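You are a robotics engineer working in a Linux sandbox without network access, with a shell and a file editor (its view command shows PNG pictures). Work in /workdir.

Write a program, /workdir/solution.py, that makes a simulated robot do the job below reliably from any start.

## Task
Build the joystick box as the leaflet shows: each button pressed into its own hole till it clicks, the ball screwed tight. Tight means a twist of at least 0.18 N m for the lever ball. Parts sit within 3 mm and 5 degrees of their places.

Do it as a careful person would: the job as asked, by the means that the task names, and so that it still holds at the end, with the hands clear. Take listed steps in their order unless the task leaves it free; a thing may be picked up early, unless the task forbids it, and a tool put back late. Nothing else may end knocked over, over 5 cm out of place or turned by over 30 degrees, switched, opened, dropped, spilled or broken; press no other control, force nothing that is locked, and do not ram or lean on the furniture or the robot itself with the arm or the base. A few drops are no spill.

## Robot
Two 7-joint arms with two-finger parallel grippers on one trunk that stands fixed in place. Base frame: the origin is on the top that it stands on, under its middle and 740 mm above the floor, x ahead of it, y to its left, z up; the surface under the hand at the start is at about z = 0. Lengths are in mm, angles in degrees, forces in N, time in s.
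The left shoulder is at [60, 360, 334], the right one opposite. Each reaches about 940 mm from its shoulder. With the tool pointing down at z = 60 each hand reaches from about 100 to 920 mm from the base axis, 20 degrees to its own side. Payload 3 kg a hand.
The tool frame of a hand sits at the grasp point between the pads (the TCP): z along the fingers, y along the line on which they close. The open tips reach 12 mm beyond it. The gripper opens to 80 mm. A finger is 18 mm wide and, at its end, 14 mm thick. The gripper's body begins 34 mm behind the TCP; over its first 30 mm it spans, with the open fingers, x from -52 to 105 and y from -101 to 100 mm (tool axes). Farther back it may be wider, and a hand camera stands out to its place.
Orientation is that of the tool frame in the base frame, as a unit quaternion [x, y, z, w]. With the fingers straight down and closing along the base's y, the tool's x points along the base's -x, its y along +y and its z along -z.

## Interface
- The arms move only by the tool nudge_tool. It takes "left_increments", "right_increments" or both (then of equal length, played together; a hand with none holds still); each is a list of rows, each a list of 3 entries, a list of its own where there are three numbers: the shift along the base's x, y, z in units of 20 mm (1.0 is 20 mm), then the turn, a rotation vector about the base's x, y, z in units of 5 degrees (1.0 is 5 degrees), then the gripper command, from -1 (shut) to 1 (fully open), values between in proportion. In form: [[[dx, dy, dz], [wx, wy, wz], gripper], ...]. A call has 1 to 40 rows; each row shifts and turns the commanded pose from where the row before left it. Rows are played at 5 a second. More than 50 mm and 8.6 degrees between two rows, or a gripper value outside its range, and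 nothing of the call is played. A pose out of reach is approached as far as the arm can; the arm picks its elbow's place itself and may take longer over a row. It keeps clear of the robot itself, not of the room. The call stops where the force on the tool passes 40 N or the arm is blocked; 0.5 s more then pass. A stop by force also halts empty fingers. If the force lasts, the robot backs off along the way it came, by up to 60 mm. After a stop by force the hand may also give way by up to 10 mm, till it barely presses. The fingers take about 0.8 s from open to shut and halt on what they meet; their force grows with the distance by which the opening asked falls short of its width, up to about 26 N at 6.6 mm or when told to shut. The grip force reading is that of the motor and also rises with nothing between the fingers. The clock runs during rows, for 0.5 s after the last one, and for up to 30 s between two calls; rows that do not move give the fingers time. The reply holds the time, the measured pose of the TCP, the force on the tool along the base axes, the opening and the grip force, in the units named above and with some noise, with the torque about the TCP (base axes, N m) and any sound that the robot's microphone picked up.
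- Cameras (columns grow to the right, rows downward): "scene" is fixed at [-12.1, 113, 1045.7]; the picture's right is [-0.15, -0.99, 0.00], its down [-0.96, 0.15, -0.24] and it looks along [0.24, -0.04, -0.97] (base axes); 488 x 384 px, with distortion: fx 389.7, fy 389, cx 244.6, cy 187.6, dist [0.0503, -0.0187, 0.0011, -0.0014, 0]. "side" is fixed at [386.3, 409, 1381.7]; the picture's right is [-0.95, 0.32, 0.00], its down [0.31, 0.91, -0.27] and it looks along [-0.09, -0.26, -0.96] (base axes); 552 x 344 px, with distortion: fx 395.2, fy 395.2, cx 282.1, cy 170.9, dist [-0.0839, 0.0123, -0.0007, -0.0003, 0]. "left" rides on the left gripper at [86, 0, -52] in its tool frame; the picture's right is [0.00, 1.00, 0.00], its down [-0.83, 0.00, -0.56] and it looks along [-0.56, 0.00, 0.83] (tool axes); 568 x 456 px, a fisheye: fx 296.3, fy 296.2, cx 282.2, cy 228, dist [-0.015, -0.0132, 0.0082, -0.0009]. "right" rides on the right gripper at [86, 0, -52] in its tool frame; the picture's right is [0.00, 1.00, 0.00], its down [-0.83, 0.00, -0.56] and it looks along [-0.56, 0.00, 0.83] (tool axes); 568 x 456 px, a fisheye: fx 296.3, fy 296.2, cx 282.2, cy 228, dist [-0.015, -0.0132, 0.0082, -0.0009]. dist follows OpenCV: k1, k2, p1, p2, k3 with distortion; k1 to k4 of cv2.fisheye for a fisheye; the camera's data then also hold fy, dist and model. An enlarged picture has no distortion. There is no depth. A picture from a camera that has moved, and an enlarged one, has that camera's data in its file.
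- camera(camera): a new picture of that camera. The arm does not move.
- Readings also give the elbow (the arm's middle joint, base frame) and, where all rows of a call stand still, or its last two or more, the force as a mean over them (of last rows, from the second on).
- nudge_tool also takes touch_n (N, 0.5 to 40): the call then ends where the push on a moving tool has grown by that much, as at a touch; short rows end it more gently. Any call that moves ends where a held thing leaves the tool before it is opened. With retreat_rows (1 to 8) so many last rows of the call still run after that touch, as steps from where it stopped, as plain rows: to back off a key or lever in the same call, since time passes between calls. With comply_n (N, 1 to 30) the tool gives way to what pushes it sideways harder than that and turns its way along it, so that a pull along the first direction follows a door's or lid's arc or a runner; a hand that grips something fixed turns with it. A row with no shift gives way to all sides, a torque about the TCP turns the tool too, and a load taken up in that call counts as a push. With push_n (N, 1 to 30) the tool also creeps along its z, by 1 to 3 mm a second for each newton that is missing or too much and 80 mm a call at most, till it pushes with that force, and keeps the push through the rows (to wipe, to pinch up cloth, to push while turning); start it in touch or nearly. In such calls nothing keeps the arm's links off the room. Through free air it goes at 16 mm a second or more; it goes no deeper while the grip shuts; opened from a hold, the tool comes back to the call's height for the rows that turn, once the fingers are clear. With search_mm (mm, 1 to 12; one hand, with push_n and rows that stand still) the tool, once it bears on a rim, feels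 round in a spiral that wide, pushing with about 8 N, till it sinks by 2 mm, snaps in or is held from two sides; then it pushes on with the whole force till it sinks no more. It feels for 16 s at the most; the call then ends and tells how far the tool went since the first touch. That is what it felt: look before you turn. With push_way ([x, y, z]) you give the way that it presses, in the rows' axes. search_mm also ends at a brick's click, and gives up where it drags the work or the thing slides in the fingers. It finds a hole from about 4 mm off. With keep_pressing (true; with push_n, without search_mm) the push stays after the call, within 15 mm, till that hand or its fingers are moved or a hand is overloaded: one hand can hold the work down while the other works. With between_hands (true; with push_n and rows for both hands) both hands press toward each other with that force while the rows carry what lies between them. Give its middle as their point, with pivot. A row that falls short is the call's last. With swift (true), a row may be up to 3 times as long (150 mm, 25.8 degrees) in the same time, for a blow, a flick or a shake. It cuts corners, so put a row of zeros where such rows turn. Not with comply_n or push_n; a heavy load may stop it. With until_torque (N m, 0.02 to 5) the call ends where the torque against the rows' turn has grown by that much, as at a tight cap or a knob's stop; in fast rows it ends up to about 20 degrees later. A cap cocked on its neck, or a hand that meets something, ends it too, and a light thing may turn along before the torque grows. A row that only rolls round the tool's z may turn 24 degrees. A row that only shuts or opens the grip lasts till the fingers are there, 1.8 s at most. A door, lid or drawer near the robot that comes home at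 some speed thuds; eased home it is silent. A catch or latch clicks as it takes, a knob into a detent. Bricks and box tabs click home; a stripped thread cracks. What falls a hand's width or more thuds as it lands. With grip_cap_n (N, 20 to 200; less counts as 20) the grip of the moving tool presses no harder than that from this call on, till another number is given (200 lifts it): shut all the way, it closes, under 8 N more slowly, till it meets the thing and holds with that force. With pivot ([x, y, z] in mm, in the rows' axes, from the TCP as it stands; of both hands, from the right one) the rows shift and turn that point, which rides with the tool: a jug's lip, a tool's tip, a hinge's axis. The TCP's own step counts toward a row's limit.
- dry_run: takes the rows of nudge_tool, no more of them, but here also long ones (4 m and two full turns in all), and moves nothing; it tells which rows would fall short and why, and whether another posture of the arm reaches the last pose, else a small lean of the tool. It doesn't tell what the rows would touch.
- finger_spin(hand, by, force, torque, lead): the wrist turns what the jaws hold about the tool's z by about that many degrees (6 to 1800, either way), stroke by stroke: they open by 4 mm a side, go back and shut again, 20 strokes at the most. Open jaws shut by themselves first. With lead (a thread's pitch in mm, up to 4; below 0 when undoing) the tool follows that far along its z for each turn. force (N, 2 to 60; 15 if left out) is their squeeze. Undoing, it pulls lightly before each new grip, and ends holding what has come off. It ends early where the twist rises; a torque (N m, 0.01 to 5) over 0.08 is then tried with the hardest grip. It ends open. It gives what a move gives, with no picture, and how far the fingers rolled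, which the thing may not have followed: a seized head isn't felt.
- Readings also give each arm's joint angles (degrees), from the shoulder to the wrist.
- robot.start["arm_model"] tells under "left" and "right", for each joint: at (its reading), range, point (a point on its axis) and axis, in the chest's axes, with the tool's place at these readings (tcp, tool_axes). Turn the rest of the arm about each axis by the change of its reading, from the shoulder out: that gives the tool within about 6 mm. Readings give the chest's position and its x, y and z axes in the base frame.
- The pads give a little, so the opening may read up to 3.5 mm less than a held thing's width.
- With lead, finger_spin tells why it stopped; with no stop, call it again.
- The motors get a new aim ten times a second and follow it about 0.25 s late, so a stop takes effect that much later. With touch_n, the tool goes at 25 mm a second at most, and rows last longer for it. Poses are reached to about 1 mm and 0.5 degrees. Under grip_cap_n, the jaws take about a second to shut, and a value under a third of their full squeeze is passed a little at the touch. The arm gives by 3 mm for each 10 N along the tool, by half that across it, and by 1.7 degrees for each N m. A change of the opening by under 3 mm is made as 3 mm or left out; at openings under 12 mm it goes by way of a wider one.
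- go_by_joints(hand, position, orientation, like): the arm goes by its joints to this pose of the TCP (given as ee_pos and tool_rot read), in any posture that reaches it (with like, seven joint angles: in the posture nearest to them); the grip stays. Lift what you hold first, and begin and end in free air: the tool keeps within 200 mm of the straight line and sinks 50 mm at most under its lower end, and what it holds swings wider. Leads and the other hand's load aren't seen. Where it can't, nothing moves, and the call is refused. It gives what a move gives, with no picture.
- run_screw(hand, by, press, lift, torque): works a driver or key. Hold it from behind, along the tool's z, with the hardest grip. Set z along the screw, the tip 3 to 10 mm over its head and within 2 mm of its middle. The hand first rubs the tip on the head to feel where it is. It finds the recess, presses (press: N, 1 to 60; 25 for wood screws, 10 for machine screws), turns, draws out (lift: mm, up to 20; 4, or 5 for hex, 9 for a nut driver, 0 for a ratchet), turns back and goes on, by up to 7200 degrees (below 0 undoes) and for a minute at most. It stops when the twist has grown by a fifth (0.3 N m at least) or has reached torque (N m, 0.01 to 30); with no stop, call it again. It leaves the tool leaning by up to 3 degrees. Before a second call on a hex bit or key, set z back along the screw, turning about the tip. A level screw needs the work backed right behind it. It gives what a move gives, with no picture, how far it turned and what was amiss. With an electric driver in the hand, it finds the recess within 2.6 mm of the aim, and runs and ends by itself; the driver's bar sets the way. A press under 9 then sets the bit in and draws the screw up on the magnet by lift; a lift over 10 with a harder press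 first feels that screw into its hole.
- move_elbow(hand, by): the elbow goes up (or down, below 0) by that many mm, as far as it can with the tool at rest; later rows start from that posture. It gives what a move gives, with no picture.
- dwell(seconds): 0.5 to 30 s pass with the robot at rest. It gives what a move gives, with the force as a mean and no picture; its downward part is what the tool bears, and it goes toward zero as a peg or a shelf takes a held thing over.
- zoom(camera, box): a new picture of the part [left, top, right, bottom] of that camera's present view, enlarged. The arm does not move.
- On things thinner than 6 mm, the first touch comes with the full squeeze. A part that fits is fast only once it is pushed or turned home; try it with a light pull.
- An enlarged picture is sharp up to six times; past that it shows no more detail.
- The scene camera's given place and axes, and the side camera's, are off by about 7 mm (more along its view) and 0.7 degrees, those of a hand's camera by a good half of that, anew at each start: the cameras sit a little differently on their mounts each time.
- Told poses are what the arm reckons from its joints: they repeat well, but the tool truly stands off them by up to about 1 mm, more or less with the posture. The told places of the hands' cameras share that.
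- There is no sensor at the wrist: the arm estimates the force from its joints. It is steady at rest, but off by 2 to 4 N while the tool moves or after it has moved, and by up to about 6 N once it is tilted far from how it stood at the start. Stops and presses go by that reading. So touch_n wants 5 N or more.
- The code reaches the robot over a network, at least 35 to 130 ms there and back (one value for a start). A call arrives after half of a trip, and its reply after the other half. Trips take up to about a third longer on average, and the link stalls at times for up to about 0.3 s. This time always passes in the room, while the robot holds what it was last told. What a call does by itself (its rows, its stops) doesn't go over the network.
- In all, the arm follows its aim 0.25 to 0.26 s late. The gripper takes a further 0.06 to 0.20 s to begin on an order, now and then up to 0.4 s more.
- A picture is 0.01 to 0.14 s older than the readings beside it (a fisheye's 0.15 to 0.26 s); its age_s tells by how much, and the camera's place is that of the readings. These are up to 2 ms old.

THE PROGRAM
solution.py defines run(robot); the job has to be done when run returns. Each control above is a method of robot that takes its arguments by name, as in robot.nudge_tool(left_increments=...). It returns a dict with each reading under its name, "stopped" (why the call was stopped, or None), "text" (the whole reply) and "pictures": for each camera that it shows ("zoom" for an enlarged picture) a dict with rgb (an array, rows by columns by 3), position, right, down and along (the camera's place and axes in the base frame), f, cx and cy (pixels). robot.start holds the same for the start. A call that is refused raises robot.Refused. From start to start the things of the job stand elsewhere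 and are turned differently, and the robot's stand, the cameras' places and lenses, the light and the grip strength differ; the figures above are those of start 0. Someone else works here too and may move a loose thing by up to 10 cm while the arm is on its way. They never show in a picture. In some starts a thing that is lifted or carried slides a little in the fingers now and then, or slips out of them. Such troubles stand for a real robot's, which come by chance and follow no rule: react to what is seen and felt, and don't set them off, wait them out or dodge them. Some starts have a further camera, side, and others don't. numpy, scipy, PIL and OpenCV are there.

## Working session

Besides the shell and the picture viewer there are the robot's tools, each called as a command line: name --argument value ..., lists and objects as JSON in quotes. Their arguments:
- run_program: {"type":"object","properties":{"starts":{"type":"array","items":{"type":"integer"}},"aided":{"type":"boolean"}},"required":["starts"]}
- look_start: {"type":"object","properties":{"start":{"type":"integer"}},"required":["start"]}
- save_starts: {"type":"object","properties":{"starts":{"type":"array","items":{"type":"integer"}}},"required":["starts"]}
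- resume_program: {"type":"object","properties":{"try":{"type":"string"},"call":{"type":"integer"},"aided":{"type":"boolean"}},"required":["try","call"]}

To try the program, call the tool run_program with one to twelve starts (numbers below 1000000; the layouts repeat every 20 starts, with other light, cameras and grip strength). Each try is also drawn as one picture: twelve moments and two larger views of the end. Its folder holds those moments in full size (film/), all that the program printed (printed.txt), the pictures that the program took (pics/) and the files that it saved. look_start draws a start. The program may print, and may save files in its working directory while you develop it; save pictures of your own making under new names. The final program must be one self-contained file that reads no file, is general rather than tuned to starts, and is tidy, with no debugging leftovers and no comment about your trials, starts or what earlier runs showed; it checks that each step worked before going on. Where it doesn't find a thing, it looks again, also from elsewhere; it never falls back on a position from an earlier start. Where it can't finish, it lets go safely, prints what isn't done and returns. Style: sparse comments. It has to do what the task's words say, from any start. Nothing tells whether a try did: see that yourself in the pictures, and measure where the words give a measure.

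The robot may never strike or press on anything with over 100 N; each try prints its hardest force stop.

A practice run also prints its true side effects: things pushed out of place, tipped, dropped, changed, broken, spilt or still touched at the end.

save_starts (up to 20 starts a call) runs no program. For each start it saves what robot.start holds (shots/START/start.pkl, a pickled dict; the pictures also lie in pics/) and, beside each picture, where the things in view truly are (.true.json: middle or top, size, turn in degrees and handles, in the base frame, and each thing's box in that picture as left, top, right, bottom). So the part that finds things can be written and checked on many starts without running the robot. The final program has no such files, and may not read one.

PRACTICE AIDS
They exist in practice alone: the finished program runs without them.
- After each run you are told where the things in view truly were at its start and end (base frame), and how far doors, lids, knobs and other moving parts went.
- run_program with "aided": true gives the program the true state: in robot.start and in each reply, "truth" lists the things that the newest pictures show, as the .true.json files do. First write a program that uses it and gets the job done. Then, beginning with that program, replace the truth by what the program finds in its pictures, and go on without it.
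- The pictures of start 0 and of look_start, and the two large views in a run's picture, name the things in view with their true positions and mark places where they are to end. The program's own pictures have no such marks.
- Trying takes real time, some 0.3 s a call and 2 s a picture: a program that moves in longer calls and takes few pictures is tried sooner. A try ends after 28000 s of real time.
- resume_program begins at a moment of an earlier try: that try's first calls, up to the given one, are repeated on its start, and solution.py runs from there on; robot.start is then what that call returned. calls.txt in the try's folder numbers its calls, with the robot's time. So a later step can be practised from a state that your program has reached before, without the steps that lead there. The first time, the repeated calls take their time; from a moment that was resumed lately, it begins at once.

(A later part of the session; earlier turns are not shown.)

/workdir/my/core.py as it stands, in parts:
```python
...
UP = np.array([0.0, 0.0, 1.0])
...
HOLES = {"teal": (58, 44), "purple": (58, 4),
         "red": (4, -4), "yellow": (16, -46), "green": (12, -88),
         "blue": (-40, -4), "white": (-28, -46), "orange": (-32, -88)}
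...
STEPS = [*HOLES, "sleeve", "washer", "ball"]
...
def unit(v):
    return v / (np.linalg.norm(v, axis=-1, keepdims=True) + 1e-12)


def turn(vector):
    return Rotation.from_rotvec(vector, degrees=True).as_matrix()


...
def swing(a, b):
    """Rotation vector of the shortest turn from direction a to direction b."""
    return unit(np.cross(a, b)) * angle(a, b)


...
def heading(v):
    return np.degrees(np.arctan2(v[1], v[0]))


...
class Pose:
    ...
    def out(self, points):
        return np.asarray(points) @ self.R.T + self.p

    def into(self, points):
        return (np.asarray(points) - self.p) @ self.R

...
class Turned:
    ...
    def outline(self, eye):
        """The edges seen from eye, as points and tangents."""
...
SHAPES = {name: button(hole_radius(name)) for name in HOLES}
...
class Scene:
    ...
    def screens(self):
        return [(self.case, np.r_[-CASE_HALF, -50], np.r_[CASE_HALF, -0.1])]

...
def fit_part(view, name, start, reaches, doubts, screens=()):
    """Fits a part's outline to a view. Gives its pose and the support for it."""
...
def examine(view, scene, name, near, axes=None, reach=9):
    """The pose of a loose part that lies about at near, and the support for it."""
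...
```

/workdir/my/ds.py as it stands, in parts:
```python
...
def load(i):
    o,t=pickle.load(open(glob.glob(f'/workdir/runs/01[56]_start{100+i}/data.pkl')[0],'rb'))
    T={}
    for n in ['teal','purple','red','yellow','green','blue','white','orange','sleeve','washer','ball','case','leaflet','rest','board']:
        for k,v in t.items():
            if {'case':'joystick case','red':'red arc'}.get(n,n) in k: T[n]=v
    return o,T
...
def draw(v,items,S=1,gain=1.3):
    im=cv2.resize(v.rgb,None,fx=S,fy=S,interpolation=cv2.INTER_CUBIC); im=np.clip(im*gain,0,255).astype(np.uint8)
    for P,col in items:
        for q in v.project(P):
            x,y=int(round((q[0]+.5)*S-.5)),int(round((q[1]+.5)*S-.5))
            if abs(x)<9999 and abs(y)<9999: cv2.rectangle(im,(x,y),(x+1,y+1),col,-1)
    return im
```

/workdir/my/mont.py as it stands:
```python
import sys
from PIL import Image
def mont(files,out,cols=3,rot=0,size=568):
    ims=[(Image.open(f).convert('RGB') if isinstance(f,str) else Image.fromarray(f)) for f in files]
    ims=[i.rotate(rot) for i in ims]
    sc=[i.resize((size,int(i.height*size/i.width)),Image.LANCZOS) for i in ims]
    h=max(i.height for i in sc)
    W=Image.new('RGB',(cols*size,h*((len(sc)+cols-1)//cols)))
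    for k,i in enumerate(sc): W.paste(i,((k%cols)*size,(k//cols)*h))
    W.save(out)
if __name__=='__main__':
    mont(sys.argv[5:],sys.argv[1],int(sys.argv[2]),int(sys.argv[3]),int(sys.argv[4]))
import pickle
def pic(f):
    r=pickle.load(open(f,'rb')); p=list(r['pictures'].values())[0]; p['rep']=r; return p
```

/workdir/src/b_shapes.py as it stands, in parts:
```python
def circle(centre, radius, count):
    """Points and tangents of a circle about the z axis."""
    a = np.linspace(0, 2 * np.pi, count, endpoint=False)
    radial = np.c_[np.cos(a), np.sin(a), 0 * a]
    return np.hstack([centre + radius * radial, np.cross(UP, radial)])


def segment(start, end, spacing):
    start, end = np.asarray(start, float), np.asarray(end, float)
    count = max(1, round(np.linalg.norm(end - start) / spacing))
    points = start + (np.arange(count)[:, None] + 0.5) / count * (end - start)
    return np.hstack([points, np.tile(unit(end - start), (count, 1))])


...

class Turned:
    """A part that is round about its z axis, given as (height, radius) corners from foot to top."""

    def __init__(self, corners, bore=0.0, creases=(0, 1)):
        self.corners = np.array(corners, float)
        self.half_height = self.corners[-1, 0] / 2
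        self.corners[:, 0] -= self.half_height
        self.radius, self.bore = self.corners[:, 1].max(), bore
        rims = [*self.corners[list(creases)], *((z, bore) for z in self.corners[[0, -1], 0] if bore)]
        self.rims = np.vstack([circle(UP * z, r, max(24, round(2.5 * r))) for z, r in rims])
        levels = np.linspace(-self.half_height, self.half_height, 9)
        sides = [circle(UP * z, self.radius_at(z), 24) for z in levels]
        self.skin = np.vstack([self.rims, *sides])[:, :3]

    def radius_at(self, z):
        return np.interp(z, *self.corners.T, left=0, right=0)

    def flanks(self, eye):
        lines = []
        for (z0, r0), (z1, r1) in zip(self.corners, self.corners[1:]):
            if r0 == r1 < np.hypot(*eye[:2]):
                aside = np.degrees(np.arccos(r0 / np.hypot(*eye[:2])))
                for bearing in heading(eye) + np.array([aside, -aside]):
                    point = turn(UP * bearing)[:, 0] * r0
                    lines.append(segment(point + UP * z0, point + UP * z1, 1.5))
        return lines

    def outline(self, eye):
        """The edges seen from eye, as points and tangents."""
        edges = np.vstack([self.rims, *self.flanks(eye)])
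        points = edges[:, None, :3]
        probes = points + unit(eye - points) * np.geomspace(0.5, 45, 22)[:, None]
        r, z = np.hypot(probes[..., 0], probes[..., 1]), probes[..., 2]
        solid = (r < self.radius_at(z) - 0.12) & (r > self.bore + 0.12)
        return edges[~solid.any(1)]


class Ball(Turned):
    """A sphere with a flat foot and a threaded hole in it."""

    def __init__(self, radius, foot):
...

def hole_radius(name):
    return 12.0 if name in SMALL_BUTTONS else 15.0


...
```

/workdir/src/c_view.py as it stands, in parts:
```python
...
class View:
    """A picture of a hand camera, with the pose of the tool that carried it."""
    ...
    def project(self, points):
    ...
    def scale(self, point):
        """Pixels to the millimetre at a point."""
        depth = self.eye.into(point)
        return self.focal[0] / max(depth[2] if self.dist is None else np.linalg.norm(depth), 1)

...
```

```bash
cd /workdir/my && for f in build.py ds.py rec.py t_collect.py o1.py o5.py o7.py o8.py tab.py; do echo "=== $f"; cat $f; done
```

```text
=== build.py
import sys,glob
s=''.join(open(f).read() for f in sorted(glob.glob('/workdir/src/*.py')))
open('/workdir/my/core.py','w').write(s)
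for t in sys.argv[1:]: s+=open('/workdir/my/%s.py'%t).read()
open('/workdir/solution.py','w').write(s)
compile(s,'solution.py','exec')
=== ds.py
import sys,pickle,glob; sys.path.insert(0,'/workdir/my')
import numpy as np
from mont import mont
def load(i):
    o,t=pickle.load(open(glob.glob(f'/workdir/runs/01[56]_start{100+i}/data.pkl')[0],'rb'))
    T={}
    for n in ['teal','purple','red','yellow','green','blue','white','orange','sleeve','washer','ball','case','leaflet','rest','board']:
        for k,v in t.items():
            if {'case':'joystick case','red':'red arc'}.get(n,n) in k: T[n]=v
    return o,T
import cv2
def draw(v,items,S=1,gain=1.3):
    im=cv2.resize(v.rgb,None,fx=S,fy=S,interpolation=cv2.INTER_CUBIC); im=np.clip(im*gain,0,255).astype(np.uint8)
    for P,col in items:
        for q in v.project(P):
            x,y=int(round((q[0]+.5)*S-.5)),int(round((q[1]+.5)*S-.5))
            if abs(x)<9999 and abs(y)<9999: cv2.rectangle(im,(x,y),(x+1,y+1),col,-1)
    return im
=== rec.py


# ---------------- development only ----------------
import pickle, time
class Rec:
    def __init__(s, robot):
        s._r = robot; s.start = robot.start; s.Refused = robot.Refused; s.last = robot.start; s.n = 0; s.truth = {}
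        s._t(robot.start)
    def _t(s, r):
        for t in r.get('truth') or []: s.truth[t['name']] = t
    def __getattr__(s, k):
        f = getattr(s._r, k)
        def g(**kw):
            r = f(**kw); s.n += 1; s._t(r)
            if 'left_ee_pos' in r: s.last = r
            return r
        return g
    def T(s, n):
        n = {'case': 'joystick case', 'red': 'red arc'}.get(n, n)
        for k, t in s.truth.items():
            if n in k: return t
=== t_collect.py

def run(robot):
    R=Rec(robot)
    aim={h:Pose(np.array(R.start[h+'_ee_pos']),Rotation.from_quat(R.start[h+'_tool_rot']).as_matrix()) for h in('left','right')}
    def go(goals):
        n=1
        for h,g in goals.items():
            n=max(n,int(np.ceil(np.linalg.norm(g.p-aim[h].p)/40)),int(np.ceil(np.linalg.norm(turn_between(aim[h].R,g.R))/8)))
        kw={}
        for h,g in goals.items():
            kw[h+'_increments']=[[list((g.p-aim[h].p)/n/20),list(turn_between(aim[h].R,g.R)/n/5),1]]*n+[[[0,0,0],[0,0,0],1]]*2
            aim[h]=g
        r=R.nudge_tool(**kw)
        for h,g in goals.items():
            e=np.linalg.norm(np.array(r[h+'_ee_pos'])-g.p)
            if e>2 or r['stopped']: print(h,g.p,'err',e,r['stopped'])
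    out={}
    def pic(h,name,box=None):
        r=R.camera(camera=h) if box is None else R.zoom(camera=h,box=[int(b) for b in box])
        p=list(r['pictures'].values())[0]
        out[name]=(p,np.array(R.last[h+'_ee_pos']))
        return View(p,np.array(R.last[h+'_ee_pos']),np.zeros(6))
    P=lambda x,y,z,yaw=0,pitch=0:Pose(np.array([x,y,z],float),tool_axes(yaw,pitch))
    go({h:Pose(np.r_[aim[h].p[:2],400],aim[h].R) for h in aim})
    R.camera(camera='scene')
    for tag,pitch,x in(('far',4,400),('near',32,400)):
        go({'left':P(x,270,370,0,pitch),'right':P(x,-190,370,0,pitch)})
        V={h:pic(h,tag+h) for h in aim}
        for n in STEPS:
            t=R.T(n)
            if t is None: print('no truth',n); continue
            if (t['centre'][0]>440)!=(tag=='far'): continue
            h='right' if t['centre'][1]<40 else 'left'
            uv=V[h].project(np.array(t['centre'])); c=np.clip(uv,[48,48],[568-48,456-48])
            pic(h,'z'+n,[*(c-47),*(c+47)]); out['h'+n]=h
    c=np.array(R.T('case')['centre'][:2]+[59.])
    for h,o in(('left','right'),('right','left')):
        s=1 if h=='left' else -1
        go({o:P(480,-340*s,480),h:P(380,c[1]+s*60,330,0,10)})
        for k,(yaw,pitch,d) in enumerate([(0,32,210),(-s*85,5,215),(s*55,5,215)]):
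            Rt=tool_axes(yaw,pitch); eye=Pose(np.zeros(3),Rt)@Pose(CAMERA_PLACE,CAMERA_AXES)
            ray=eye.R@unit(np.array([0,-.15,1]))
            go({h:Pose(c+[-10,0,0]-ray*d-eye.p,Rt)})
            pic(h,f'c{h}{k}'); pic(h,f'c{h}{k}z',[124,20,444,340])
        go({h:P(380,c[1]+s*60,330,0,10)})
    pickle.dump((out,R.truth),open('data.pkl','wb'))
=== o1.py
from ds import *; from core import *; import time
res={}; E=case_edges(); acc={}
for i in range(20):
    o,T=load(i); t0=time.time()
    V=lambda k:View(*o[k],np.zeros(6),80)
    c=np.array(T['case']['centre'][:2]+[59]); s=f'L{i} '
    for h in('left','right'):
        for k in('near','far'):
            p,sup=find_case(V(k+h),leeway=10); s+=f"({np.linalg.norm((p.p-c)[:2]):.0f} {heading(p.R[:,0]):.0f} {sup:.2f})"
        vs=[V(f'c{h}{k}z') for k in range(3)]
        m,cs,sup=fit_mount(vs)
        s+=f" m{np.round(m[:3],1)} c{np.abs(cs.p-c).max():.1f} {sup:.2f}|"
        res[i,h]=(m,cs)
        for v in vs:
            for n,(pl,r) in {**{n:(np.r_[p,0],hole_radius(n)) for n,p in HOLES.items()},'badge':(BADGE,BADGE_RADIUS)}.items():
                e=circle(pl,r,32); M=Match(v,cs,e,1.2)
                if M.share<1: continue
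                def f(x): 
                    P=M.points+[x[0],x[1],0]+unit(M.points-pl)*x[2]
                    return ((v.project(cs.out(P))-M.found)*M.normal).sum(1)/M.scale
                acc.setdefault(n,[]).append(robust_step(f,M.weight,lambda x:[],np.zeros(3),1))
    print(s,f'{time.time()-t0:.1f}s')
for n in acc: print(n,np.round(np.median(acc[n],0),2),np.round(np.std(acc[n],0),2))
pickle.dump(res,open('/workdir/my/cal.pkl','wb'))
=== o5.py
from ds import *; from core import *; import time
cal=pickle.load(open('cal.pkl','rb')); S={}
for i in range(20):
    o,T=load(i); t0=time.time(); sc=Scene(); sc.case=cal[i,'left'][1]
    V={k+h:View(*o[k+h],cal[i,h][0],80) for h in('left','right') for k in('far','near')}
    vs=list(V.values())
    sc.board,sb=find_board(vs,sc); sc.leaflet,sl=find_leaflet([V['farleft'],V['farright']],sc.case)
    t=T['leaflet']; s=f"L{i} b{np.round(sc.board.p-sc.case.p)[:2]} {sb:.2f}"
    G={k:GroundMap(v,sc) for k,v in V.items()}
    r=G['nearleft'].find_rest(); sc.rest=r; s+=f" rest {r and np.round(np.r_[r[0].p[:2]-sc.case.p[:2],r[1]])}"
    for n in STEPS:
        c=np.array(T[n]['centre']); sp=sorted([(a,tuple(p),k) for k,g in G.items() for a,p in g.spots(n)],reverse=True)
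        seen=[]; rank=None
        for a,p,k in sp:
            if any(np.hypot(p[0]-q[0],p[1]-q[1])<20 for q in seen): continue
            seen.append(p)
            e=np.hypot(p[0]-c[0],p[1]-c[1])
            if e<20 and rank is None: rank=len(seen)-1; ee=e; aa=a
        if rank is None: s+=f' {n}:MISS'
        elif rank>(n in('red','ball','white','washer')) or ee>10 or aa<.25: s+=f' {n}:r{rank},e{ee:.0f},{aa:.2f}'
    S[i]=sc; print(s,f'{time.time()-t0:.1f}s')
pickle.dump(S,open('scenes.pkl','wb'))
=== o7.py
from ds import *; from core import *; import time
from multiprocessing import Pool
cal=pickle.load(open('cal.pkl','rb')); S=pickle.load(open('scenes.pkl','rb'))
def one(i):
    o,T=load(i); rng=np.random.default_rng(i); out=[]
    for n in STEPS:
        h=o['h'+n]; v=View(*o['z'+n],cal[i,h][0],80); c=np.array(T[n]['centre']); t0=time.time()
        g=GroundMap(View(*o['near'+h],cal[i,h][0],80),S[i]) if n in('teal','sleeve') or h!=h0 else g; h0=h
        near=v.eye.p+(c-v.eye.p)*(v.eye.p[2]-20)/(v.eye.p[2]-c[2])+np.r_[rng.uniform(-6,6,2),0]
        p,s=examine(v,S[i],n,near); dt=time.time()-t0
        s2=examine(v,S[i],LOOKALIKES[n],near)[1] if n in LOOKALIKES else 0
        out.append((i,n,p,s,s2,p.p-c,angle(p.axis,UP),T[n]['tilt'],colour_share(v,n,p,g.white),dt))
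    return out
if __name__=='__main__':
    R=sum(Pool(2).map(one,range(20)),[]); pickle.dump(R,open('fits.pkl','wb'))
    for i,n,p,s,s2,e,t,tt,cs,dt in R:
        if np.abs(e).max()>2.2 or abs(t-tt)>4 or s2>s-.1 or cs<.6: print(i,n,f'{s:.2f} {s2:.2f}',np.round(e,1),round(t),tt,f'{cs:.2f}')
    for n in STEPS:
        a=np.array([(r[3],r[4],r[8],r[9],*r[5]) for r in R if r[1]==n]); print(n,'sup',np.round(np.percentile(a[:,0],[0,50]),2),'rival',a[:,1].max().round(2),'col',a[:,2].min().round(2),'t',a[:,3].mean().round(1),'e',np.median(a[:,4:],0).round(1))
=== o8.py
from ds import *; from core import *
cal=pickle.load(open('cal.pkl','rb')); R={(r[0],r[1]):r for r in pickle.load(open('fits.pkl','rb'))}; ims=[]
for i,n in eval(sys.argv[1]):
    o,T=load(i); h=o['h'+n]; v=View(*o['z'+n],cal[i,h][0],80); p=R[i,n][2]
    im=draw(v,[(p.out(SHAPES[n].outline(p.into(v.eye.p))[:,:3]),(0,255,255) if n not in('teal','green','white') else (255,0,0))],3,1.4)
    u=(v.project(p.p)*3).astype(int); r=int(v.scale(p.p)*3*27)
    ims.append(np.pad(im,((r,r),(r,r),(0,0)))[u[1]:u[1]+2*r,u[0]:u[0]+2*r])
mont(ims,'m1.png',4,0,450)
=== tab.py
import sys; sys.path.insert(0,'my')
from truth import truth
import numpy as np
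for i in range(20):
    d=truth(i); c=d.get('joystick case',{}).get('centre')
    s=f'L{i} case {c and c[:2]} '
    for k,t in sorted(d.items()):
        if 'button' in k or 'ball' in k or 'sleeve' in k or 'washer' in k:
            n=k.split()[1]
            x,y,z=t['centre']
            s+=f"{n[:3]}({x:.0f},{y:.0f},{z:.0f}{',t%d'%t['tilt'] if t['tilt']>1 else ''}) "
    print(s)
```

```bash
cd /workdir/my && export OMP_NUM_THREADS=1 && time python3 o1.py | tail -45 && time python3 o5.py | tail -30
```

```text
L0 (5 0 0.88)(6 0 0.89) m[-2.   3.3  4.3] c0.3 0.90|(7 0 0.90)(9 0 0.90) m[6.  0.1 0.4] c0.3 0.89| 7.0s
L1 (3 -0 0.89)(5 -0 0.90) m[ 4.9 -3.  -3. ] c0.3 0.72|(3 -0 0.91)(2 -0 0.91) m[1.2 3.6 1.6] c0.3 0.89| 6.7s
L2 (8 -0 0.91)(9 -0 0.92) m[ 4.9  5.2 -4.8] c0.5 0.88|(1 0 0.91)(4 0 0.91) m[-3.   0.1  5.7] c0.6 0.88| 6.6s
L3 (3 0 0.91)(2 0 0.92) m[-1.5  2.6 -4.8] c0.2 0.91|(3 0 0.90)(3 0 0.91) m[-1.   2.8  4. ] c0.4 0.85| 6.7s
L4 (8 0 0.90)(7 0 0.91) m[ 2.1 -5.8  2.6] c0.7 0.90|(4 0 0.90)(26 0 0.35) m[-3.3  2.7  3.5] c0.8 0.87| 6.5s
L5 (8 0 0.88)(7 0 0.89) m[-1.5  1.6  8.7] c0.7 0.89|(3 -0 0.90)(1 -0 0.90) m[-1.6 -0.3  3.8] c0.4 0.89| 6.2s
L6 (5 -0 0.92)(7 -0 0.91) m[-5.7  1.4  5.1] c0.4 0.91|(2 -0 0.88)(0 -0 0.89) m[-0.1  2.4  4.5] c0.7 0.87| 6.1s
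L7 (2 0 0.92)(1 0 0.93) m[-1.7 -2.4  4.2] c0.4 0.91|(4 0 0.90)(5 0 0.91) m[3.8 2.9 1.2] c0.5 0.89| 6.9s
L8 (3 -0 0.92)(1 -0 0.92) m[ 3.9 -1.  -5.1] c0.4 0.90|(5 -0 0.88)(4 -0 0.88) m[ 0.  -1.2 -4. ] c0.6 0.86| 6.8s
L9 (2 -0 0.91)(1 -0 0.91) m[ 0.7 -0.5  2.2] c0.7 0.91|(10 0 0.89)(7 0 0.90) m[ 0.8 -5.2 -6.5] c0.4 0.87| 6.9s
L10 (6 0 0.91)(7 0 0.92) m[ 1.7  2.8 -3.5] c0.4 0.91|(4 -0 0.91)(7 -0 0.92) m[ 2.8 -3.1 -5.6] c0.2 0.89| 7.0s
L11 (5 0 0.90)(5 0 0.89) m[-4.9  0.8 -1. ] c0.1 0.90|(7 0 0.89)(6 0 0.90) m[ 0.3 -1.4 -0.5] c0.3 0.88| 7.1s
L12 (2 0 0.90)(2 0 0.92) m[0.4 0.2 6.2] c1.3 0.88|(6 1 0.90)(8 0 0.90) m[-4.4  4.   6.1] c0.4 0.87| 7.2s
L13 (4 -0 0.92)(5 0 0.92) m[-0.7 -4.1  1.2] c0.2 0.91|(3 -0 0.92)(5 0 0.90) m[-2.1 -0.4  3. ] c0.2 0.89| 7.1s
L14 (2 0 0.91)(6 0 0.92) m[ 6.7  0.1 -6. ] c0.4 0.90|(9 0 0.92)(11 -0 0.92) m[-6.4  6.2  6.5] c0.2 0.88| 7.2s
L15 (4 -0 0.90)(4 -0 0.92) m[-0.2  2.1  0.4] c0.2 0.90|(1 -0 0.90)(2 -0 0.91) m[ 3.6 -2.4 -1.1] c0.2 0.87| 6.8s
L16 (7 -1 0.87)(4 -1 0.88) m[-0.6  4.7  5.5] c0.8 0.83|(2 -0 0.90)(1 -0 0.89) m[0.9 1.5 0.1] c0.2 0.89| 7.1s
L17 (2 0 0.91)(2 0 0.92) m[-0.6 -0.2 -2. ] c0.7 0.91|(7 0 0.93)(6 0 0.93) m[ 0.9 -4.6 -2. ] c0.1 0.88| 6.7s
L18 (5 -0 0.90)(4 -0 0.90) m[2.5 3.6 2.2] c0.1 0.91|(5 -0 0.91)(5 -0 0.90) m[-0.8 -3.1 -3.9] c0.4 0.87| 7.0s
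L19 (3 -0 0.91)(3 -0 0.92) m[  3.5  -1.  -10.2] c0.8 0.88|(4 0 0.91)(9 0 0.91) m[-5.7 -3.8 11.8] c0.4 0.42| 7.1s
teal [ 0.16  0.15 -0.11] [0.15 0.12 0.04]
purple [ 0.13  0.04 -0.13] [0.15 0.13 0.03]
red [ 0.01  0.02 -0.09] [0.14 0.11 0.02]
yellow [ 0.01 -0.13 -0.09] [0.14 0.13 0.04]
green [ 0.01 -0.2  -0.11] [0.15 0.11 0.04]
blue [-0.11 -0.01 -0.12] [0.13 0.11 0.03]
white [-0.07 -0.17 -0.11] [0.14 0.13 0.06]
orange [-0.09 -0.21 -0.1 ] [0.13 0.12 0.04]
badge [ 0.13  0.18 -0.07] [0.14 0.11 0.02]
L0 b[-10.  -1.] 0.70 rest [-61. 276.  37.  20.] white:r2,e12,0.68 4.0s
L1 b[-9. -0.] 0.69 rest [-58. 275.  36.  21.] 4.0s
L2 b[-12.  -1.] 0.78 rest [-61. 276.  37.  21.] 3.9s
L3 b[-10.  -1.] 0.74 rest [-60. 276.  37.  21.] white:r1,e14,0.74 3.8s
L4 b[-10.  -0.] 0.71 rest [-58. 274.  39.  20.] white:r0,e15,0.96 4.1s
L5 b[-11.  -0.] 0.71 rest [-60. 277.  37.  20.] 3.9s
L6 b[-11.  -1.] 0.49 rest [-61. 276.  37.  20.] white:r1,e10,0.63 3.8s
L7 b[-11.  -2.] 0.76 rest [-60. 276.  37.  21.] white:r0,e17,1.01 4.2s
L8 b[-10.  -1.] 0.79 rest [-61. 276.  37.  20.] white:r2,e14,0.74 4.2s
L9 b[-11.  -1.] 0.80 rest [-60. 279.  33.  19.] 4.1s
L10 b[-10.  -1.] 0.78 rest [-59. 275.  38.  20.] white:r0,e16,1.04 4.0s
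L11 b[-10.  -1.] 0.63 rest [-62. 276.  37.  21.] 4.0s
L12 b[-11.  -0.] 0.78 rest [-62. 276.  38.  21.] white:r1,e11,0.77 4.0s
L13 b[-11.  -1.] 0.77 rest [-60. 278.  33.  19.] white:r2,e4,0.77 4.0s
L14 b[-11.  -1.] 0.71 rest [-59. 276.  37.  20.] white:r1,e17,0.70 4.0s
L15 b[-11.  -1.] 0.75 rest [-59. 275.  38.  20.] white:r2,e10,0.74 4.0s
L16 b[-9. -1.] 0.75 rest [-58. 274.  37.  20.] 4.1s
L17 b[-10.  -1.] 0.71 rest [-59. 277.  34.  19.] 4.2s
L18 b[-10.  -0.] 0.79 rest [-59. 275.  38.  20.] white:r1,e11,0.72 3.7s
L19 b[-10.  -1.] 0.75 rest [-61. 277.  37.  21.] 3.6s
real	2m17.486s
user	2m14.773s
sys	0m0.318s

real	1m20.947s
user	1m18.224s
sys	0m1.477s
```

```bash
cd /workdir/my && export OMP_NUM_THREADS=1 && time python3 o7.py
```

```text
0 red 0.64 0.57 [ 0.9  0.5 -0. ] 0 0 0.86
0 yellow 0.49 0.00 [-0.3  0.   1.7] 8 0 0.98
1 red 0.58 0.56 [-0.6  2.   1.7] 9 0 0.95
1 white 0.50 0.42 [0.4 2.2 2. ] 8 0 1.00
1 sleeve 0.73 0.00 [-2.3 -0.7  0.2] 0 0 1.00
1 washer 0.90 0.29 [ 0.5 -0.3 -4.3] 0 0 0.87
2 red 0.49 0.48 [-0.7  0.1  0. ] 0 0 0.98
2 blue 0.57 0.00 [ 0.1 -0.6  2.1] 10 0 0.97
2 white 0.47 0.41 [-0.1  0.7  0. ] 0 0 1.00
2 washer 0.89 0.30 [-1.   0.6 -4.2] 0 0 0.87
2 ball 0.82 0.50 [-2.4  1.1 -0.5] 0 0 0.99
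3 red 0.53 0.53 [-0.7  2.6  1.8] 8 0 0.96
3 yellow 0.53 0.00 [ 0.2 -2.2  3.3] 16 0 0.97
3 washer 0.89 0.33 [-0.1  1.2 -4.5] 0 0 0.87
4 teal 0.55 0.00 [-0.4 -0.8  1.3] 8 0 1.00
4 purple 0.53 0.00 [-0.1  0.9  1.5] 9 0 0.93
4 red 0.50 0.56 [-1.5  0.4  0. ] 0 0 0.93
4 white 0.43 0.33 [-0.6  0.6 -0. ] 0 0 1.00
4 orange 0.64 0.00 [-0.6 -0.7  1.9] 9 0 0.96
4 sleeve 0.72 0.00 [4.3 2.1 1.4] 17 0 1.00
4 washer 0.82 0.34 [ 1.   0.9 -2.8] 0 0 0.87
4 ball 0.83 0.50 [ 2.2  0.5 -0.5] 0 0 1.00
5 white 0.50 0.37 [-0.1  0.5  1.6] 6 0 1.00
5 washer 0.90 0.29 [ 0.7 -0.1 -4.4] 0 0 0.87
6 blue 0.53 0.00 [-0.7 -1.2  2.5] 12 0 0.99
6 washer 0.79 0.29 [-3.5 -2.6 -6.2] 0 0 0.87
7 teal 0.59 0.00 [ 1.2 -2.4  2.4] 17 0 1.00
7 yellow 0.54 0.00 [ 0.5 -0.3  1.8] 8 0 1.00
7 orange 0.61 0.00 [ 1.  -1.5  0.1] 180 0 0.97
7 washer 0.89 0.31 [ 0.1  0.5 -3.7] 0 0 0.87
8 red 0.49 0.56 [-2.1  1.   1.9] 9 0 0.98
8 washer 0.90 0.32 [-0.6  1.  -3.9] 0 0 0.87
9 red 0.57 0.50 [ 0.1  1.2 -0. ] 0 0 0.87
9 white 0.56 0.45 [-0.1 -0.5  1.7] 8 0 1.00
9 sleeve 0.74 0.00 [ 2.2 -3.7  1.3] 18 0 0.58
9 washer 0.81 0.32 [-0.5 -0.8 -7.7] 0 0 0.88
10 teal 0.53 0.00 [-0.3 -1.7  1.6] 9 0 1.00
10 purple 0.57 0.00 [0.  0.4 1.2] 6 0 0.95
10 red 0.53 0.53 [0.  0.9 1.8] 8 0 0.98
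10 yellow 0.66 0.00 [-0.  -1.4  2. ] 9 0 0.97
10 blue 0.47 0.00 [ 1.4 -0.1  3.2] 16 0 1.00
10 washer 0.84 0.32 [-0.8  0.4 -5.1] 0 0 0.87
11 yellow 0.53 0.00 [ 0.  -0.6  1.7] 8 0 0.91
12 teal 0.60 0.00 [ 0.4 -0.   1.7] 11 0 1.00
12 yellow 0.48 0.00 [0.3 0.9 1.5] 7 0 1.00
12 green 0.36 0.00 [4.2 5.3 7.7] 21 0 0.82
12 white 0.44 0.35 [0.1 1.9 0. ] 0 0 1.00
12 washer 0.89 0.31 [-1.   1.9 -4. ] 0 0 0.87
13 teal 0.60 0.00 [ 1.1 -1.2  1.7] 11 0 0.99
13 green 0.68 0.00 [0.3 0.1 0. ] 0 0 0.53
13 washer 0.83 0.28 [-0.9 -1.4 -7. ] 0 0 0.87
14 blue 0.54 0.00 [-2.9 -1.4  0.1] 180 0 0.98
14 orange 0.62 0.00 [ 0.7 -0.7  2.2] 10 0 0.96
14 washer 0.84 0.29 [-0.9  1.  -5.2] 0 0 0.87
15 purple 0.53 0.00 [-0.6  1.1  1.5] 9 0 0.97
15 red 0.47 0.56 [-0.2  1.3  2.4] 11 0 0.96
15 white 0.43 0.36 [-1.4 -1.  -0. ] 0 0 1.00
15 sleeve 0.67 0.00 [-6.6  0.1  9.4] 64 65 0.85
15 washer 0.89 0.33 [ 0.1  0.2 -4.1] 0 0 0.87
16 teal 0.47 0.00 [-0.3 -0.4  1.9] 13 0 0.96
16 green 0.52 0.00 [ 2.3  0.6 -0.1] 0 0 0.99
16 blue 0.57 0.00 [ 0.9 -1.6  2.1] 10 0 0.97
16 white 0.73 0.53 [0.5 0.6 1.1] 5 0 1.00
16 washer 0.87 0.30 [ 2.7 -0.1 -3.2] 0 0 0.87
16 ball 0.86 0.54 [ 3.5 -0.5 -0.6] 0 0 1.00
17 yellow 0.65 0.00 [ 1.1 -0.3  1.6] 7 0 0.95
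17 blue 0.58 0.00 [ 0.8 -0.5  2.3] 10 0 1.00
17 orange 0.74 0.00 [0.6 0.7 0.1] 0 0 0.52
17 washer 0.82 0.29 [-1.4 -0.6 -6.2] 0 0 0.87
18 purple 0.58 0.00 [-0.5  1.2  1.6] 9 0 0.96
18 red 0.62 0.58 [0.5 0.6 0.2] 0 0 0.70
18 yellow 0.57 0.00 [0.5 1.5 1.7] 8 0 0.99
18 orange 0.64 0.00 [0.9 0.5 1.5] 6 0 0.94
18 washer 0.87 0.27 [ 1.4  1.2 -2.9] 0 0 0.87
18 ball 0.90 0.52 [ 2.3  1.1 -0.3] 0 0 0.99
19 teal 0.60 0.00 [ 1.2 -1.8  1.4] 10 0 0.99
19 red 0.48 0.41 [-0.   0.8  0. ] 0 0 0.93
19 yellow 0.79 0.00 [ 0.8 -0.8 -0.1] 0 0 0.59
19 white 0.59 0.47 [-1.4  0.1  1.7] 8 0 1.00
19 washer 0.88 0.24 [-0.9  1.7 -3.8] 0 0 0.87
teal sup [0.47 0.6 ] rival 0.0 col 0.63 t 1.2 e [0.2 0.  0.2]
purple sup [0.48 0.54] rival 0.0 col 0.88 t 0.5 e [0.3 0.3 0.1]
red sup [0.47 0.58] rival 0.58 col 0.7 t 0.6 e [-0.1  0.8  0.2]
yellow sup [0.48 0.6 ] rival 0.0 col 0.59 t 0.5 e [ 0.3 -0.3  0.3]
green sup [0.36 0.59] rival 0.0 col 0.53 t 0.7 e [0.9 0.5 0. ]
blue sup [0.47 0.57] rival 0.0 col 0.9 t 0.7 e [ 0.3 -0.4  0.1]
white sup [0.4  0.49] rival 0.55 col 1.0 t 0.5 e [0.  0.5 0. ]
orange sup [0.55 0.64] rival 0.0 col 0.52 t 0.5 e [ 0.  -0.   0.1]
sleeve sup [0.6  0.73] rival 0.0 col 0.58 t 1.3 e [-0.1  0.1  0.1]
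washer sup [0.79 0.87] rival 0.34 col 0.87 t 0.2 e [-0.5  0.6 -4.2]
ball sup [0.72 0.82] rival 0.56 col 0.98 t 0.0 e [ 0.   0.7 -0.5]
real	1m27.530s
user	2m36.983s
sys	0m1.038s
```

```bash
cd /workdir/my && cat > o10.py <<'E'
from ds import *; from core import *
cal=pickle.load(open('cal.pkl','rb')); S=pickle.load(open('scenes.pkl','rb')); ims=[]
for i,n in eval(sys.argv[1]):
    o,T=load(i); h=o['h'+n]; v=View(*o['z'+n],cal[i,h][0],80); c=np.array(T[n]['centre'])
    p,s=examine(v,S[i],n,c,[UP],3); print(i,n,round(s,2),np.round(p.p-c,1))
    for items in ([],[(p.out(SHAPES[n].outline(p.into(v.eye.p))[:,:3]),(0,255,255) if n not in('teal','green','white') else (255,0,0))]):
        im=draw(v,items,3,1.4)
        u=(v.project(p.p)*3).astype(int); r=int(v.scale(p.p)*3*27)
        ims.append(np.pad(im,((r,r),(r,r),(0,0)))[u[1]:u[1]+2*r,u[0]:u[0]+2*r])
mont(ims,'m1.png',4,0,450)
E
python3 o10.py "[(3,'yellow'),(10,'blue'),(7,'teal'),(4,'red'),(12,'green'),(7,'orange')]"
```

```text
3 yellow 0.52 [-0.5 -0.3  0.1]
10 blue 0.4 [1.2 0.1 0.1]
7 teal 0.55 [ 1.2 -1.  -0. ]
4 red 0.49 [-1.6  0.4  0. ]
12 green 0.51 [-0.   1.2 -0. ]
7 orange 0.55 [ 0.9 -0.9  0.1]
```

View /workdir/my/m1.png

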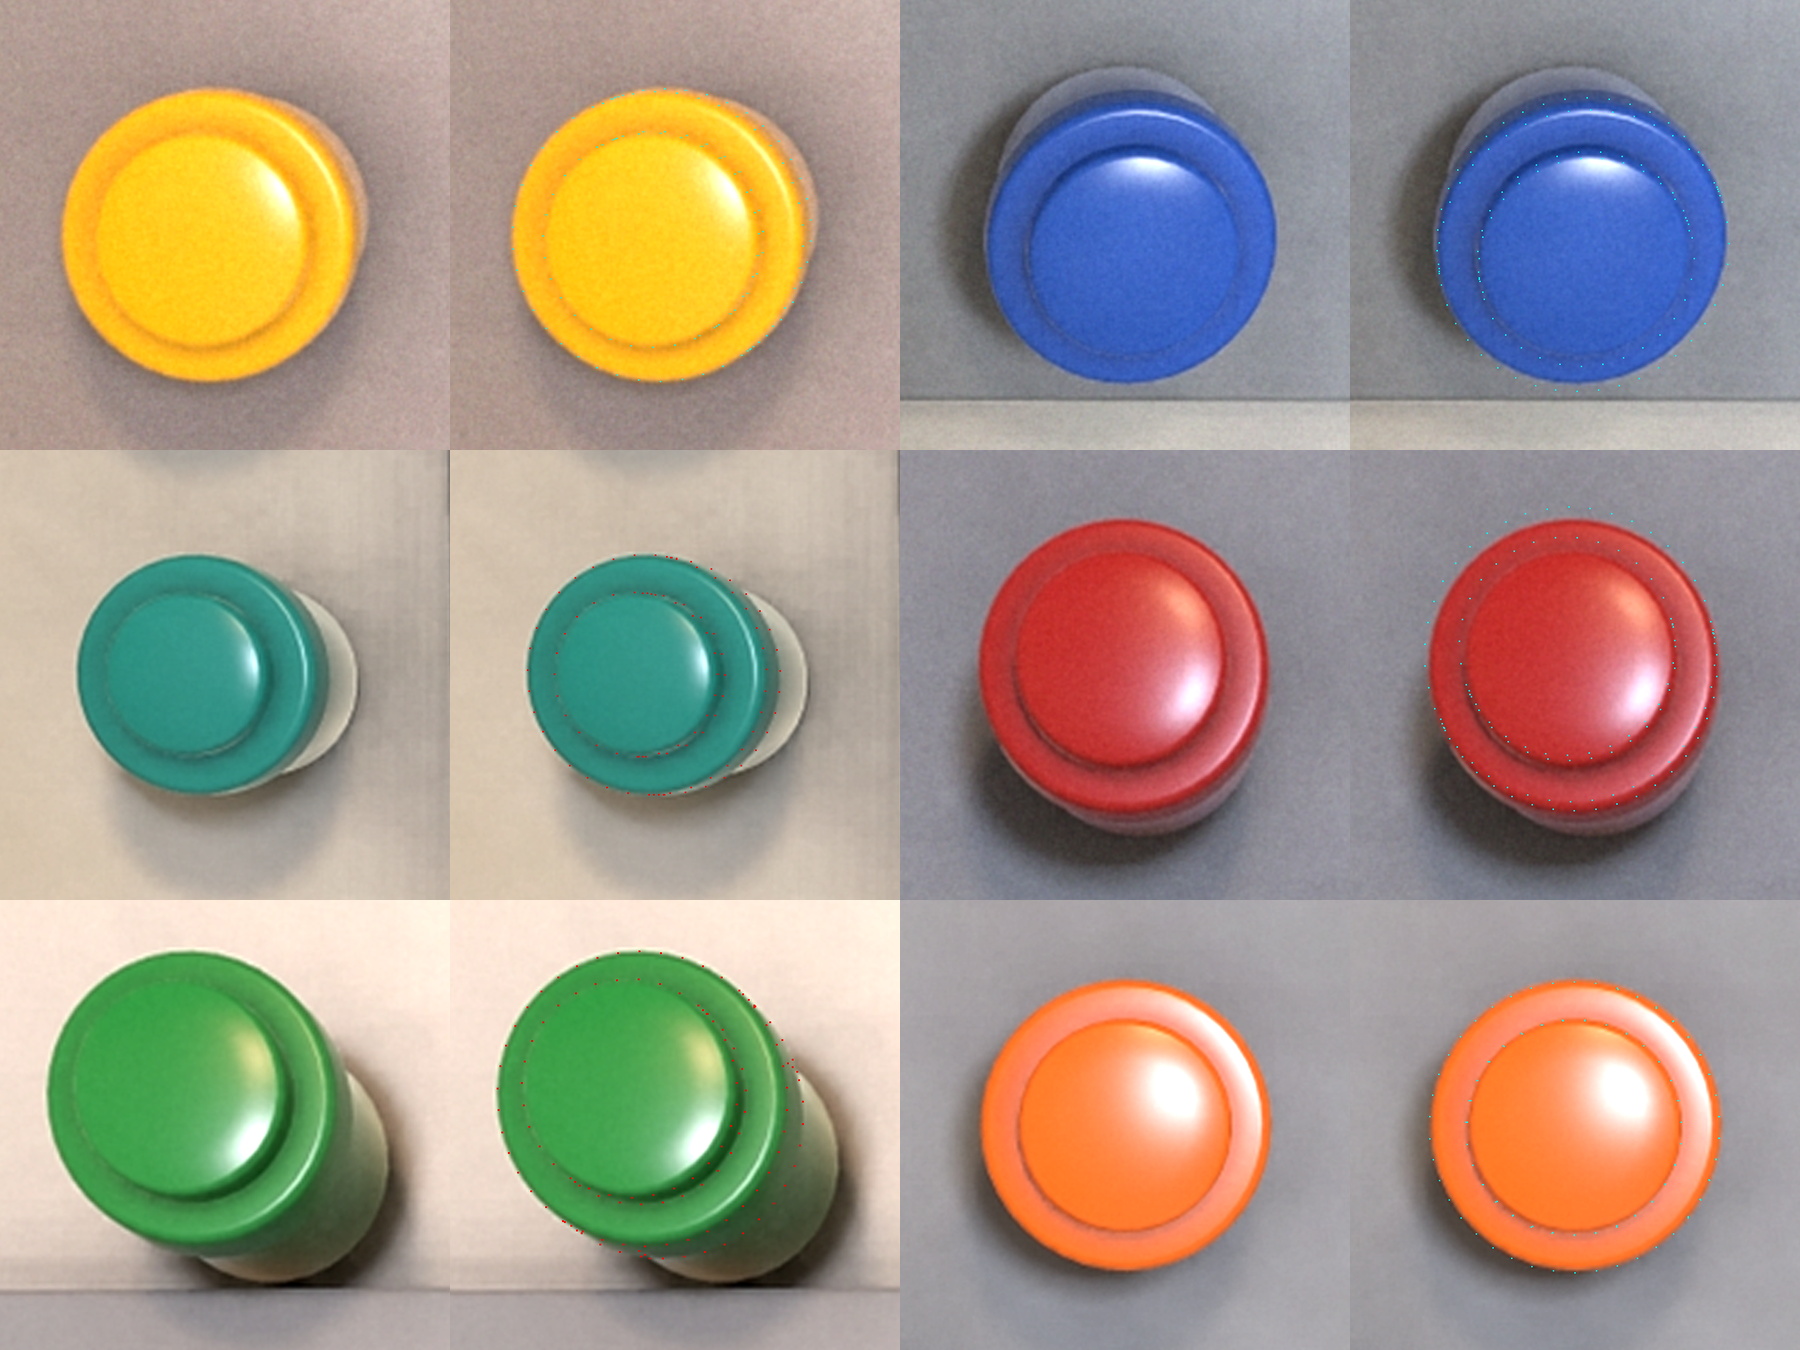

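```bash
cd /workdir && python3 - <<'E'
import re
s=open('src/b_shapes.py').read()
a=s.index('class Turned:'); b=s.index('def hole_radius')
s=s[:a]+'''class Turned:
    """A part that is round about its z axis, given as (height, radius) corners from foot to top."""

    def __init__(self, corners, bore=0.0, creases=(0, 1)):
        self.corners = np.array(corners, float)
        self.half_height = self.corners[-1, 0] / 2
        self.corners[:, 0] -= self.half_height
        self.radius, self.bore = self.corners[:, 1].max(), bore
        closed = np.vstack([[-self.half_height, 0], self.corners, [self.half_height, 0]])
        normals = np.diff(closed, axis=0)[:, ::-1] * [-1, 1]
        self.rims = [(circle(UP * z, r, max(24, round(2.5 * r))), None if i in creases else normals[i:i + 2])
                     for i, (z, r) in enumerate(self.corners)]
        self.rims += [(circle(UP * z, bore, 24), None) for z in self.corners[[0, -1], 0] if bore]
        levels = np.r_[self.corners[:, 0], np.linspace(-self.half_height, self.half_height, 7)[1:-1]]
        self.skin = np.vstack([circle(UP * z, np.interp(z, *self.corners.T), 24) for z in levels])[:, :3]

    def contours(self, eye):
        lines = []
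        for rim, normals in self.rims:
            if normals is not None:
                sight = eye - rim[:, :3]
                facing = np.c_[sight[:, 2], (sight * np.cross(rim[:, 3:], UP)).sum(1)] @ normals.T
                rim = rim[facing.prod(1) < 0]
            lines.append(rim)
        for (z0, r0), (z1, r1) in zip(self.corners, self.corners[1:]):
            if r0 == r1 < np.hypot(*eye[:2]):
                aside = np.degrees(np.arccos(r0 / np.hypot(*eye[:2])))
                for bearing in heading(eye) + np.array([aside, -aside]):
                    point = turn(UP * bearing)[:, 0] * r0
                    lines.append(segment(point + UP * z0, point + UP * z1, 2))
        return lines

    def outline(self, eye):
        """The edges seen from eye, as points and tangents."""
        edges = np.vstack(self.contours(eye))
        points = edges[:, None, :3]
        probes = points + unit(eye - points) * np.geomspace(0.5, 45, 22)[:, None]
        r = np.hypot(probes[..., 0], probes[..., 1])
        solid = (r < np.interp(probes[..., 2], *self.corners.T, left=0, right=0) - 0.12) & (r > self.bore + 0.12)
        return edges[~solid.any(1)]


class Ball(Turned):
    """A sphere with a flat foot and a threaded hole in it."""

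    def __init__(self, radius, foot):
        z = np.linspace(-foot, radius, 12)
        super().__init__(np.c_[z + foot, np.sqrt(radius ** 2 - z ** 2)])
        self.middle = UP * (foot - self.half_height)
        self.radius = radius

    def contours(self, eye):
        sight = eye - self.middle
        back = self.radius ** 2 / np.linalg.norm(sight)
        ring = circle(UP * back, np.sqrt(self.radius ** 2 - back ** 2), 90)
        facing = turn(swing(UP, sight))
        ring = np.hstack([ring[:, :3] @ facing.T + self.middle, ring[:, 3:] @ facing.T])
        foot = [circle(-UP * self.half_height, r, 16) for r in (self.corners[0, 1], 3) if eye[2] < -self.half_height]
        return [ring[ring[:, 2] > -self.half_height], *foot]


def button(hole, q=None):
    q = q or dict(body=.3, ch=1.2, fb=20, fl=2, ft=26.5, ro=1.5, cap=2.9, ct=29, cr=.8)
    body, flange, cap = hole - q['body'], hole + q['fl'], hole - q['cap']
    ro, ft = q['ro'], q['ft']
    return Turned([(0, body - q['ch']), (2, body), (q['fb'], body), (q['fb'] + .01, flange), (ft - ro, flange), (ft - .3 * ro, flange - .3 * ro),
                   (ft, flange - ro), (ft + .01, cap), (q['ct'] - q['cr'], cap), (q['ct'], cap - q['cr']), (30, 1)], creases=(0, 2, 3, 7))


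'''+s[b:]
open('src/b_shapes.py','w').write(s)
E
python3 my/build.py; cd my; cat > o11.py <<'E'
from ds import *; import core; from core import *
from multiprocessing import Pool
cal=pickle.load(open('cal.pkl','rb')); S=pickle.load(open('scenes.pkl','rb')); F=pickle.load(open('fits.pkl','rb'))
items=[]
for i in range(20):
    o,T=load(i)
    for r in F:
        if r[0]==i and r[1] in HOLES and r[1]!='white' and (r[7]>70 or (r[7]<1 and (i+STEPS.index(r[1]))%3==0)):
            n=r[1]; h=o['h'+n]; v=View(*o['z'+n],cal[i,h][0],80)
            items.append((v,n,r[2] if r[7]>70 else Pose(np.array(T[n]['centre'],float),np.eye(3)),r[7]>70,S[i]))
print(len(items),sum(x[3] for x in items))
def one(a):
    k,q=a; v,n,st,ly,sc=items[k]; core.SHAPES[n]=button(hole_radius(n),q)
    p,s=fit_part(v,n,st,(2,1.2,.7),lambda p:np.r_[(p.p[2]-st.p[2])/.3,(p.axis-st.axis)/(.05 if ly else .005)],sc.screens())
    return s
q=dict(body=.3, ch=1.2, fb=20, fl=2, ft=26.5, ro=1.5, cap=2.9, ct=29, cr=.8)
step=dict(body=.2,ch=.4,fb=.4,fl=.15,ft=.4,ro=.4,cap=.2,ct=.3,cr=.3)
ly=np.array([x[3] for x in items])
with Pool(2) as P:
    def f(q):
        s=np.array(P.map(one,[(k,q) for k in range(len(items))])); return (s[ly].mean()+s[~ly].mean())/2,s[ly].mean(),s[~ly].mean()
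    best=f(q); print(best)
    for it in range(3):
        for k in q:
            for sg in(1,-1):
                while True:
                    q2={**q,k:round(q[k]+sg*step[k],2)}
                    if q2['ch']<0 or q2['cr']<.05 or q2['ro']<.1 or q2['ct']>29.9: break
                    r=f(q2)
                    if r[0]>best[0]+.0005: best=r;q=q2
                    else: break
        print(np.round(best,3),q,flush=True)
E
OMP_NUM_THREADS=1 python3 o11.py
```

```text
54 16
(np.float64(0.6383865974743433), np.float64(0.6545699578917049), np.float64(0.6222032370569818))
[0.67 0.7  0.64] {'body': 0.3, 'ch': 1.2, 'fb': 20, 'fl': 1.85, 'ft': 26.1, 'ro': 0.7, 'cap': 2.7, 'ct': 29.3, 'cr': 1.1}
[0.67 0.7  0.64] {'body': 0.3, 'ch': 1.2, 'fb': 20, 'fl': 1.85, 'ft': 26.1, 'ro': 0.7, 'cap': 2.7, 'ct': 29.3, 'cr': 1.1}
[0.67 0.7  0.64] {'body': 0.3, 'ch': 1.2, 'fb': 20, 'fl': 1.85, 'ft': 26.1, 'ro': 0.7, 'cap': 2.7, 'ct': 29.3, 'cr': 1.1}
```

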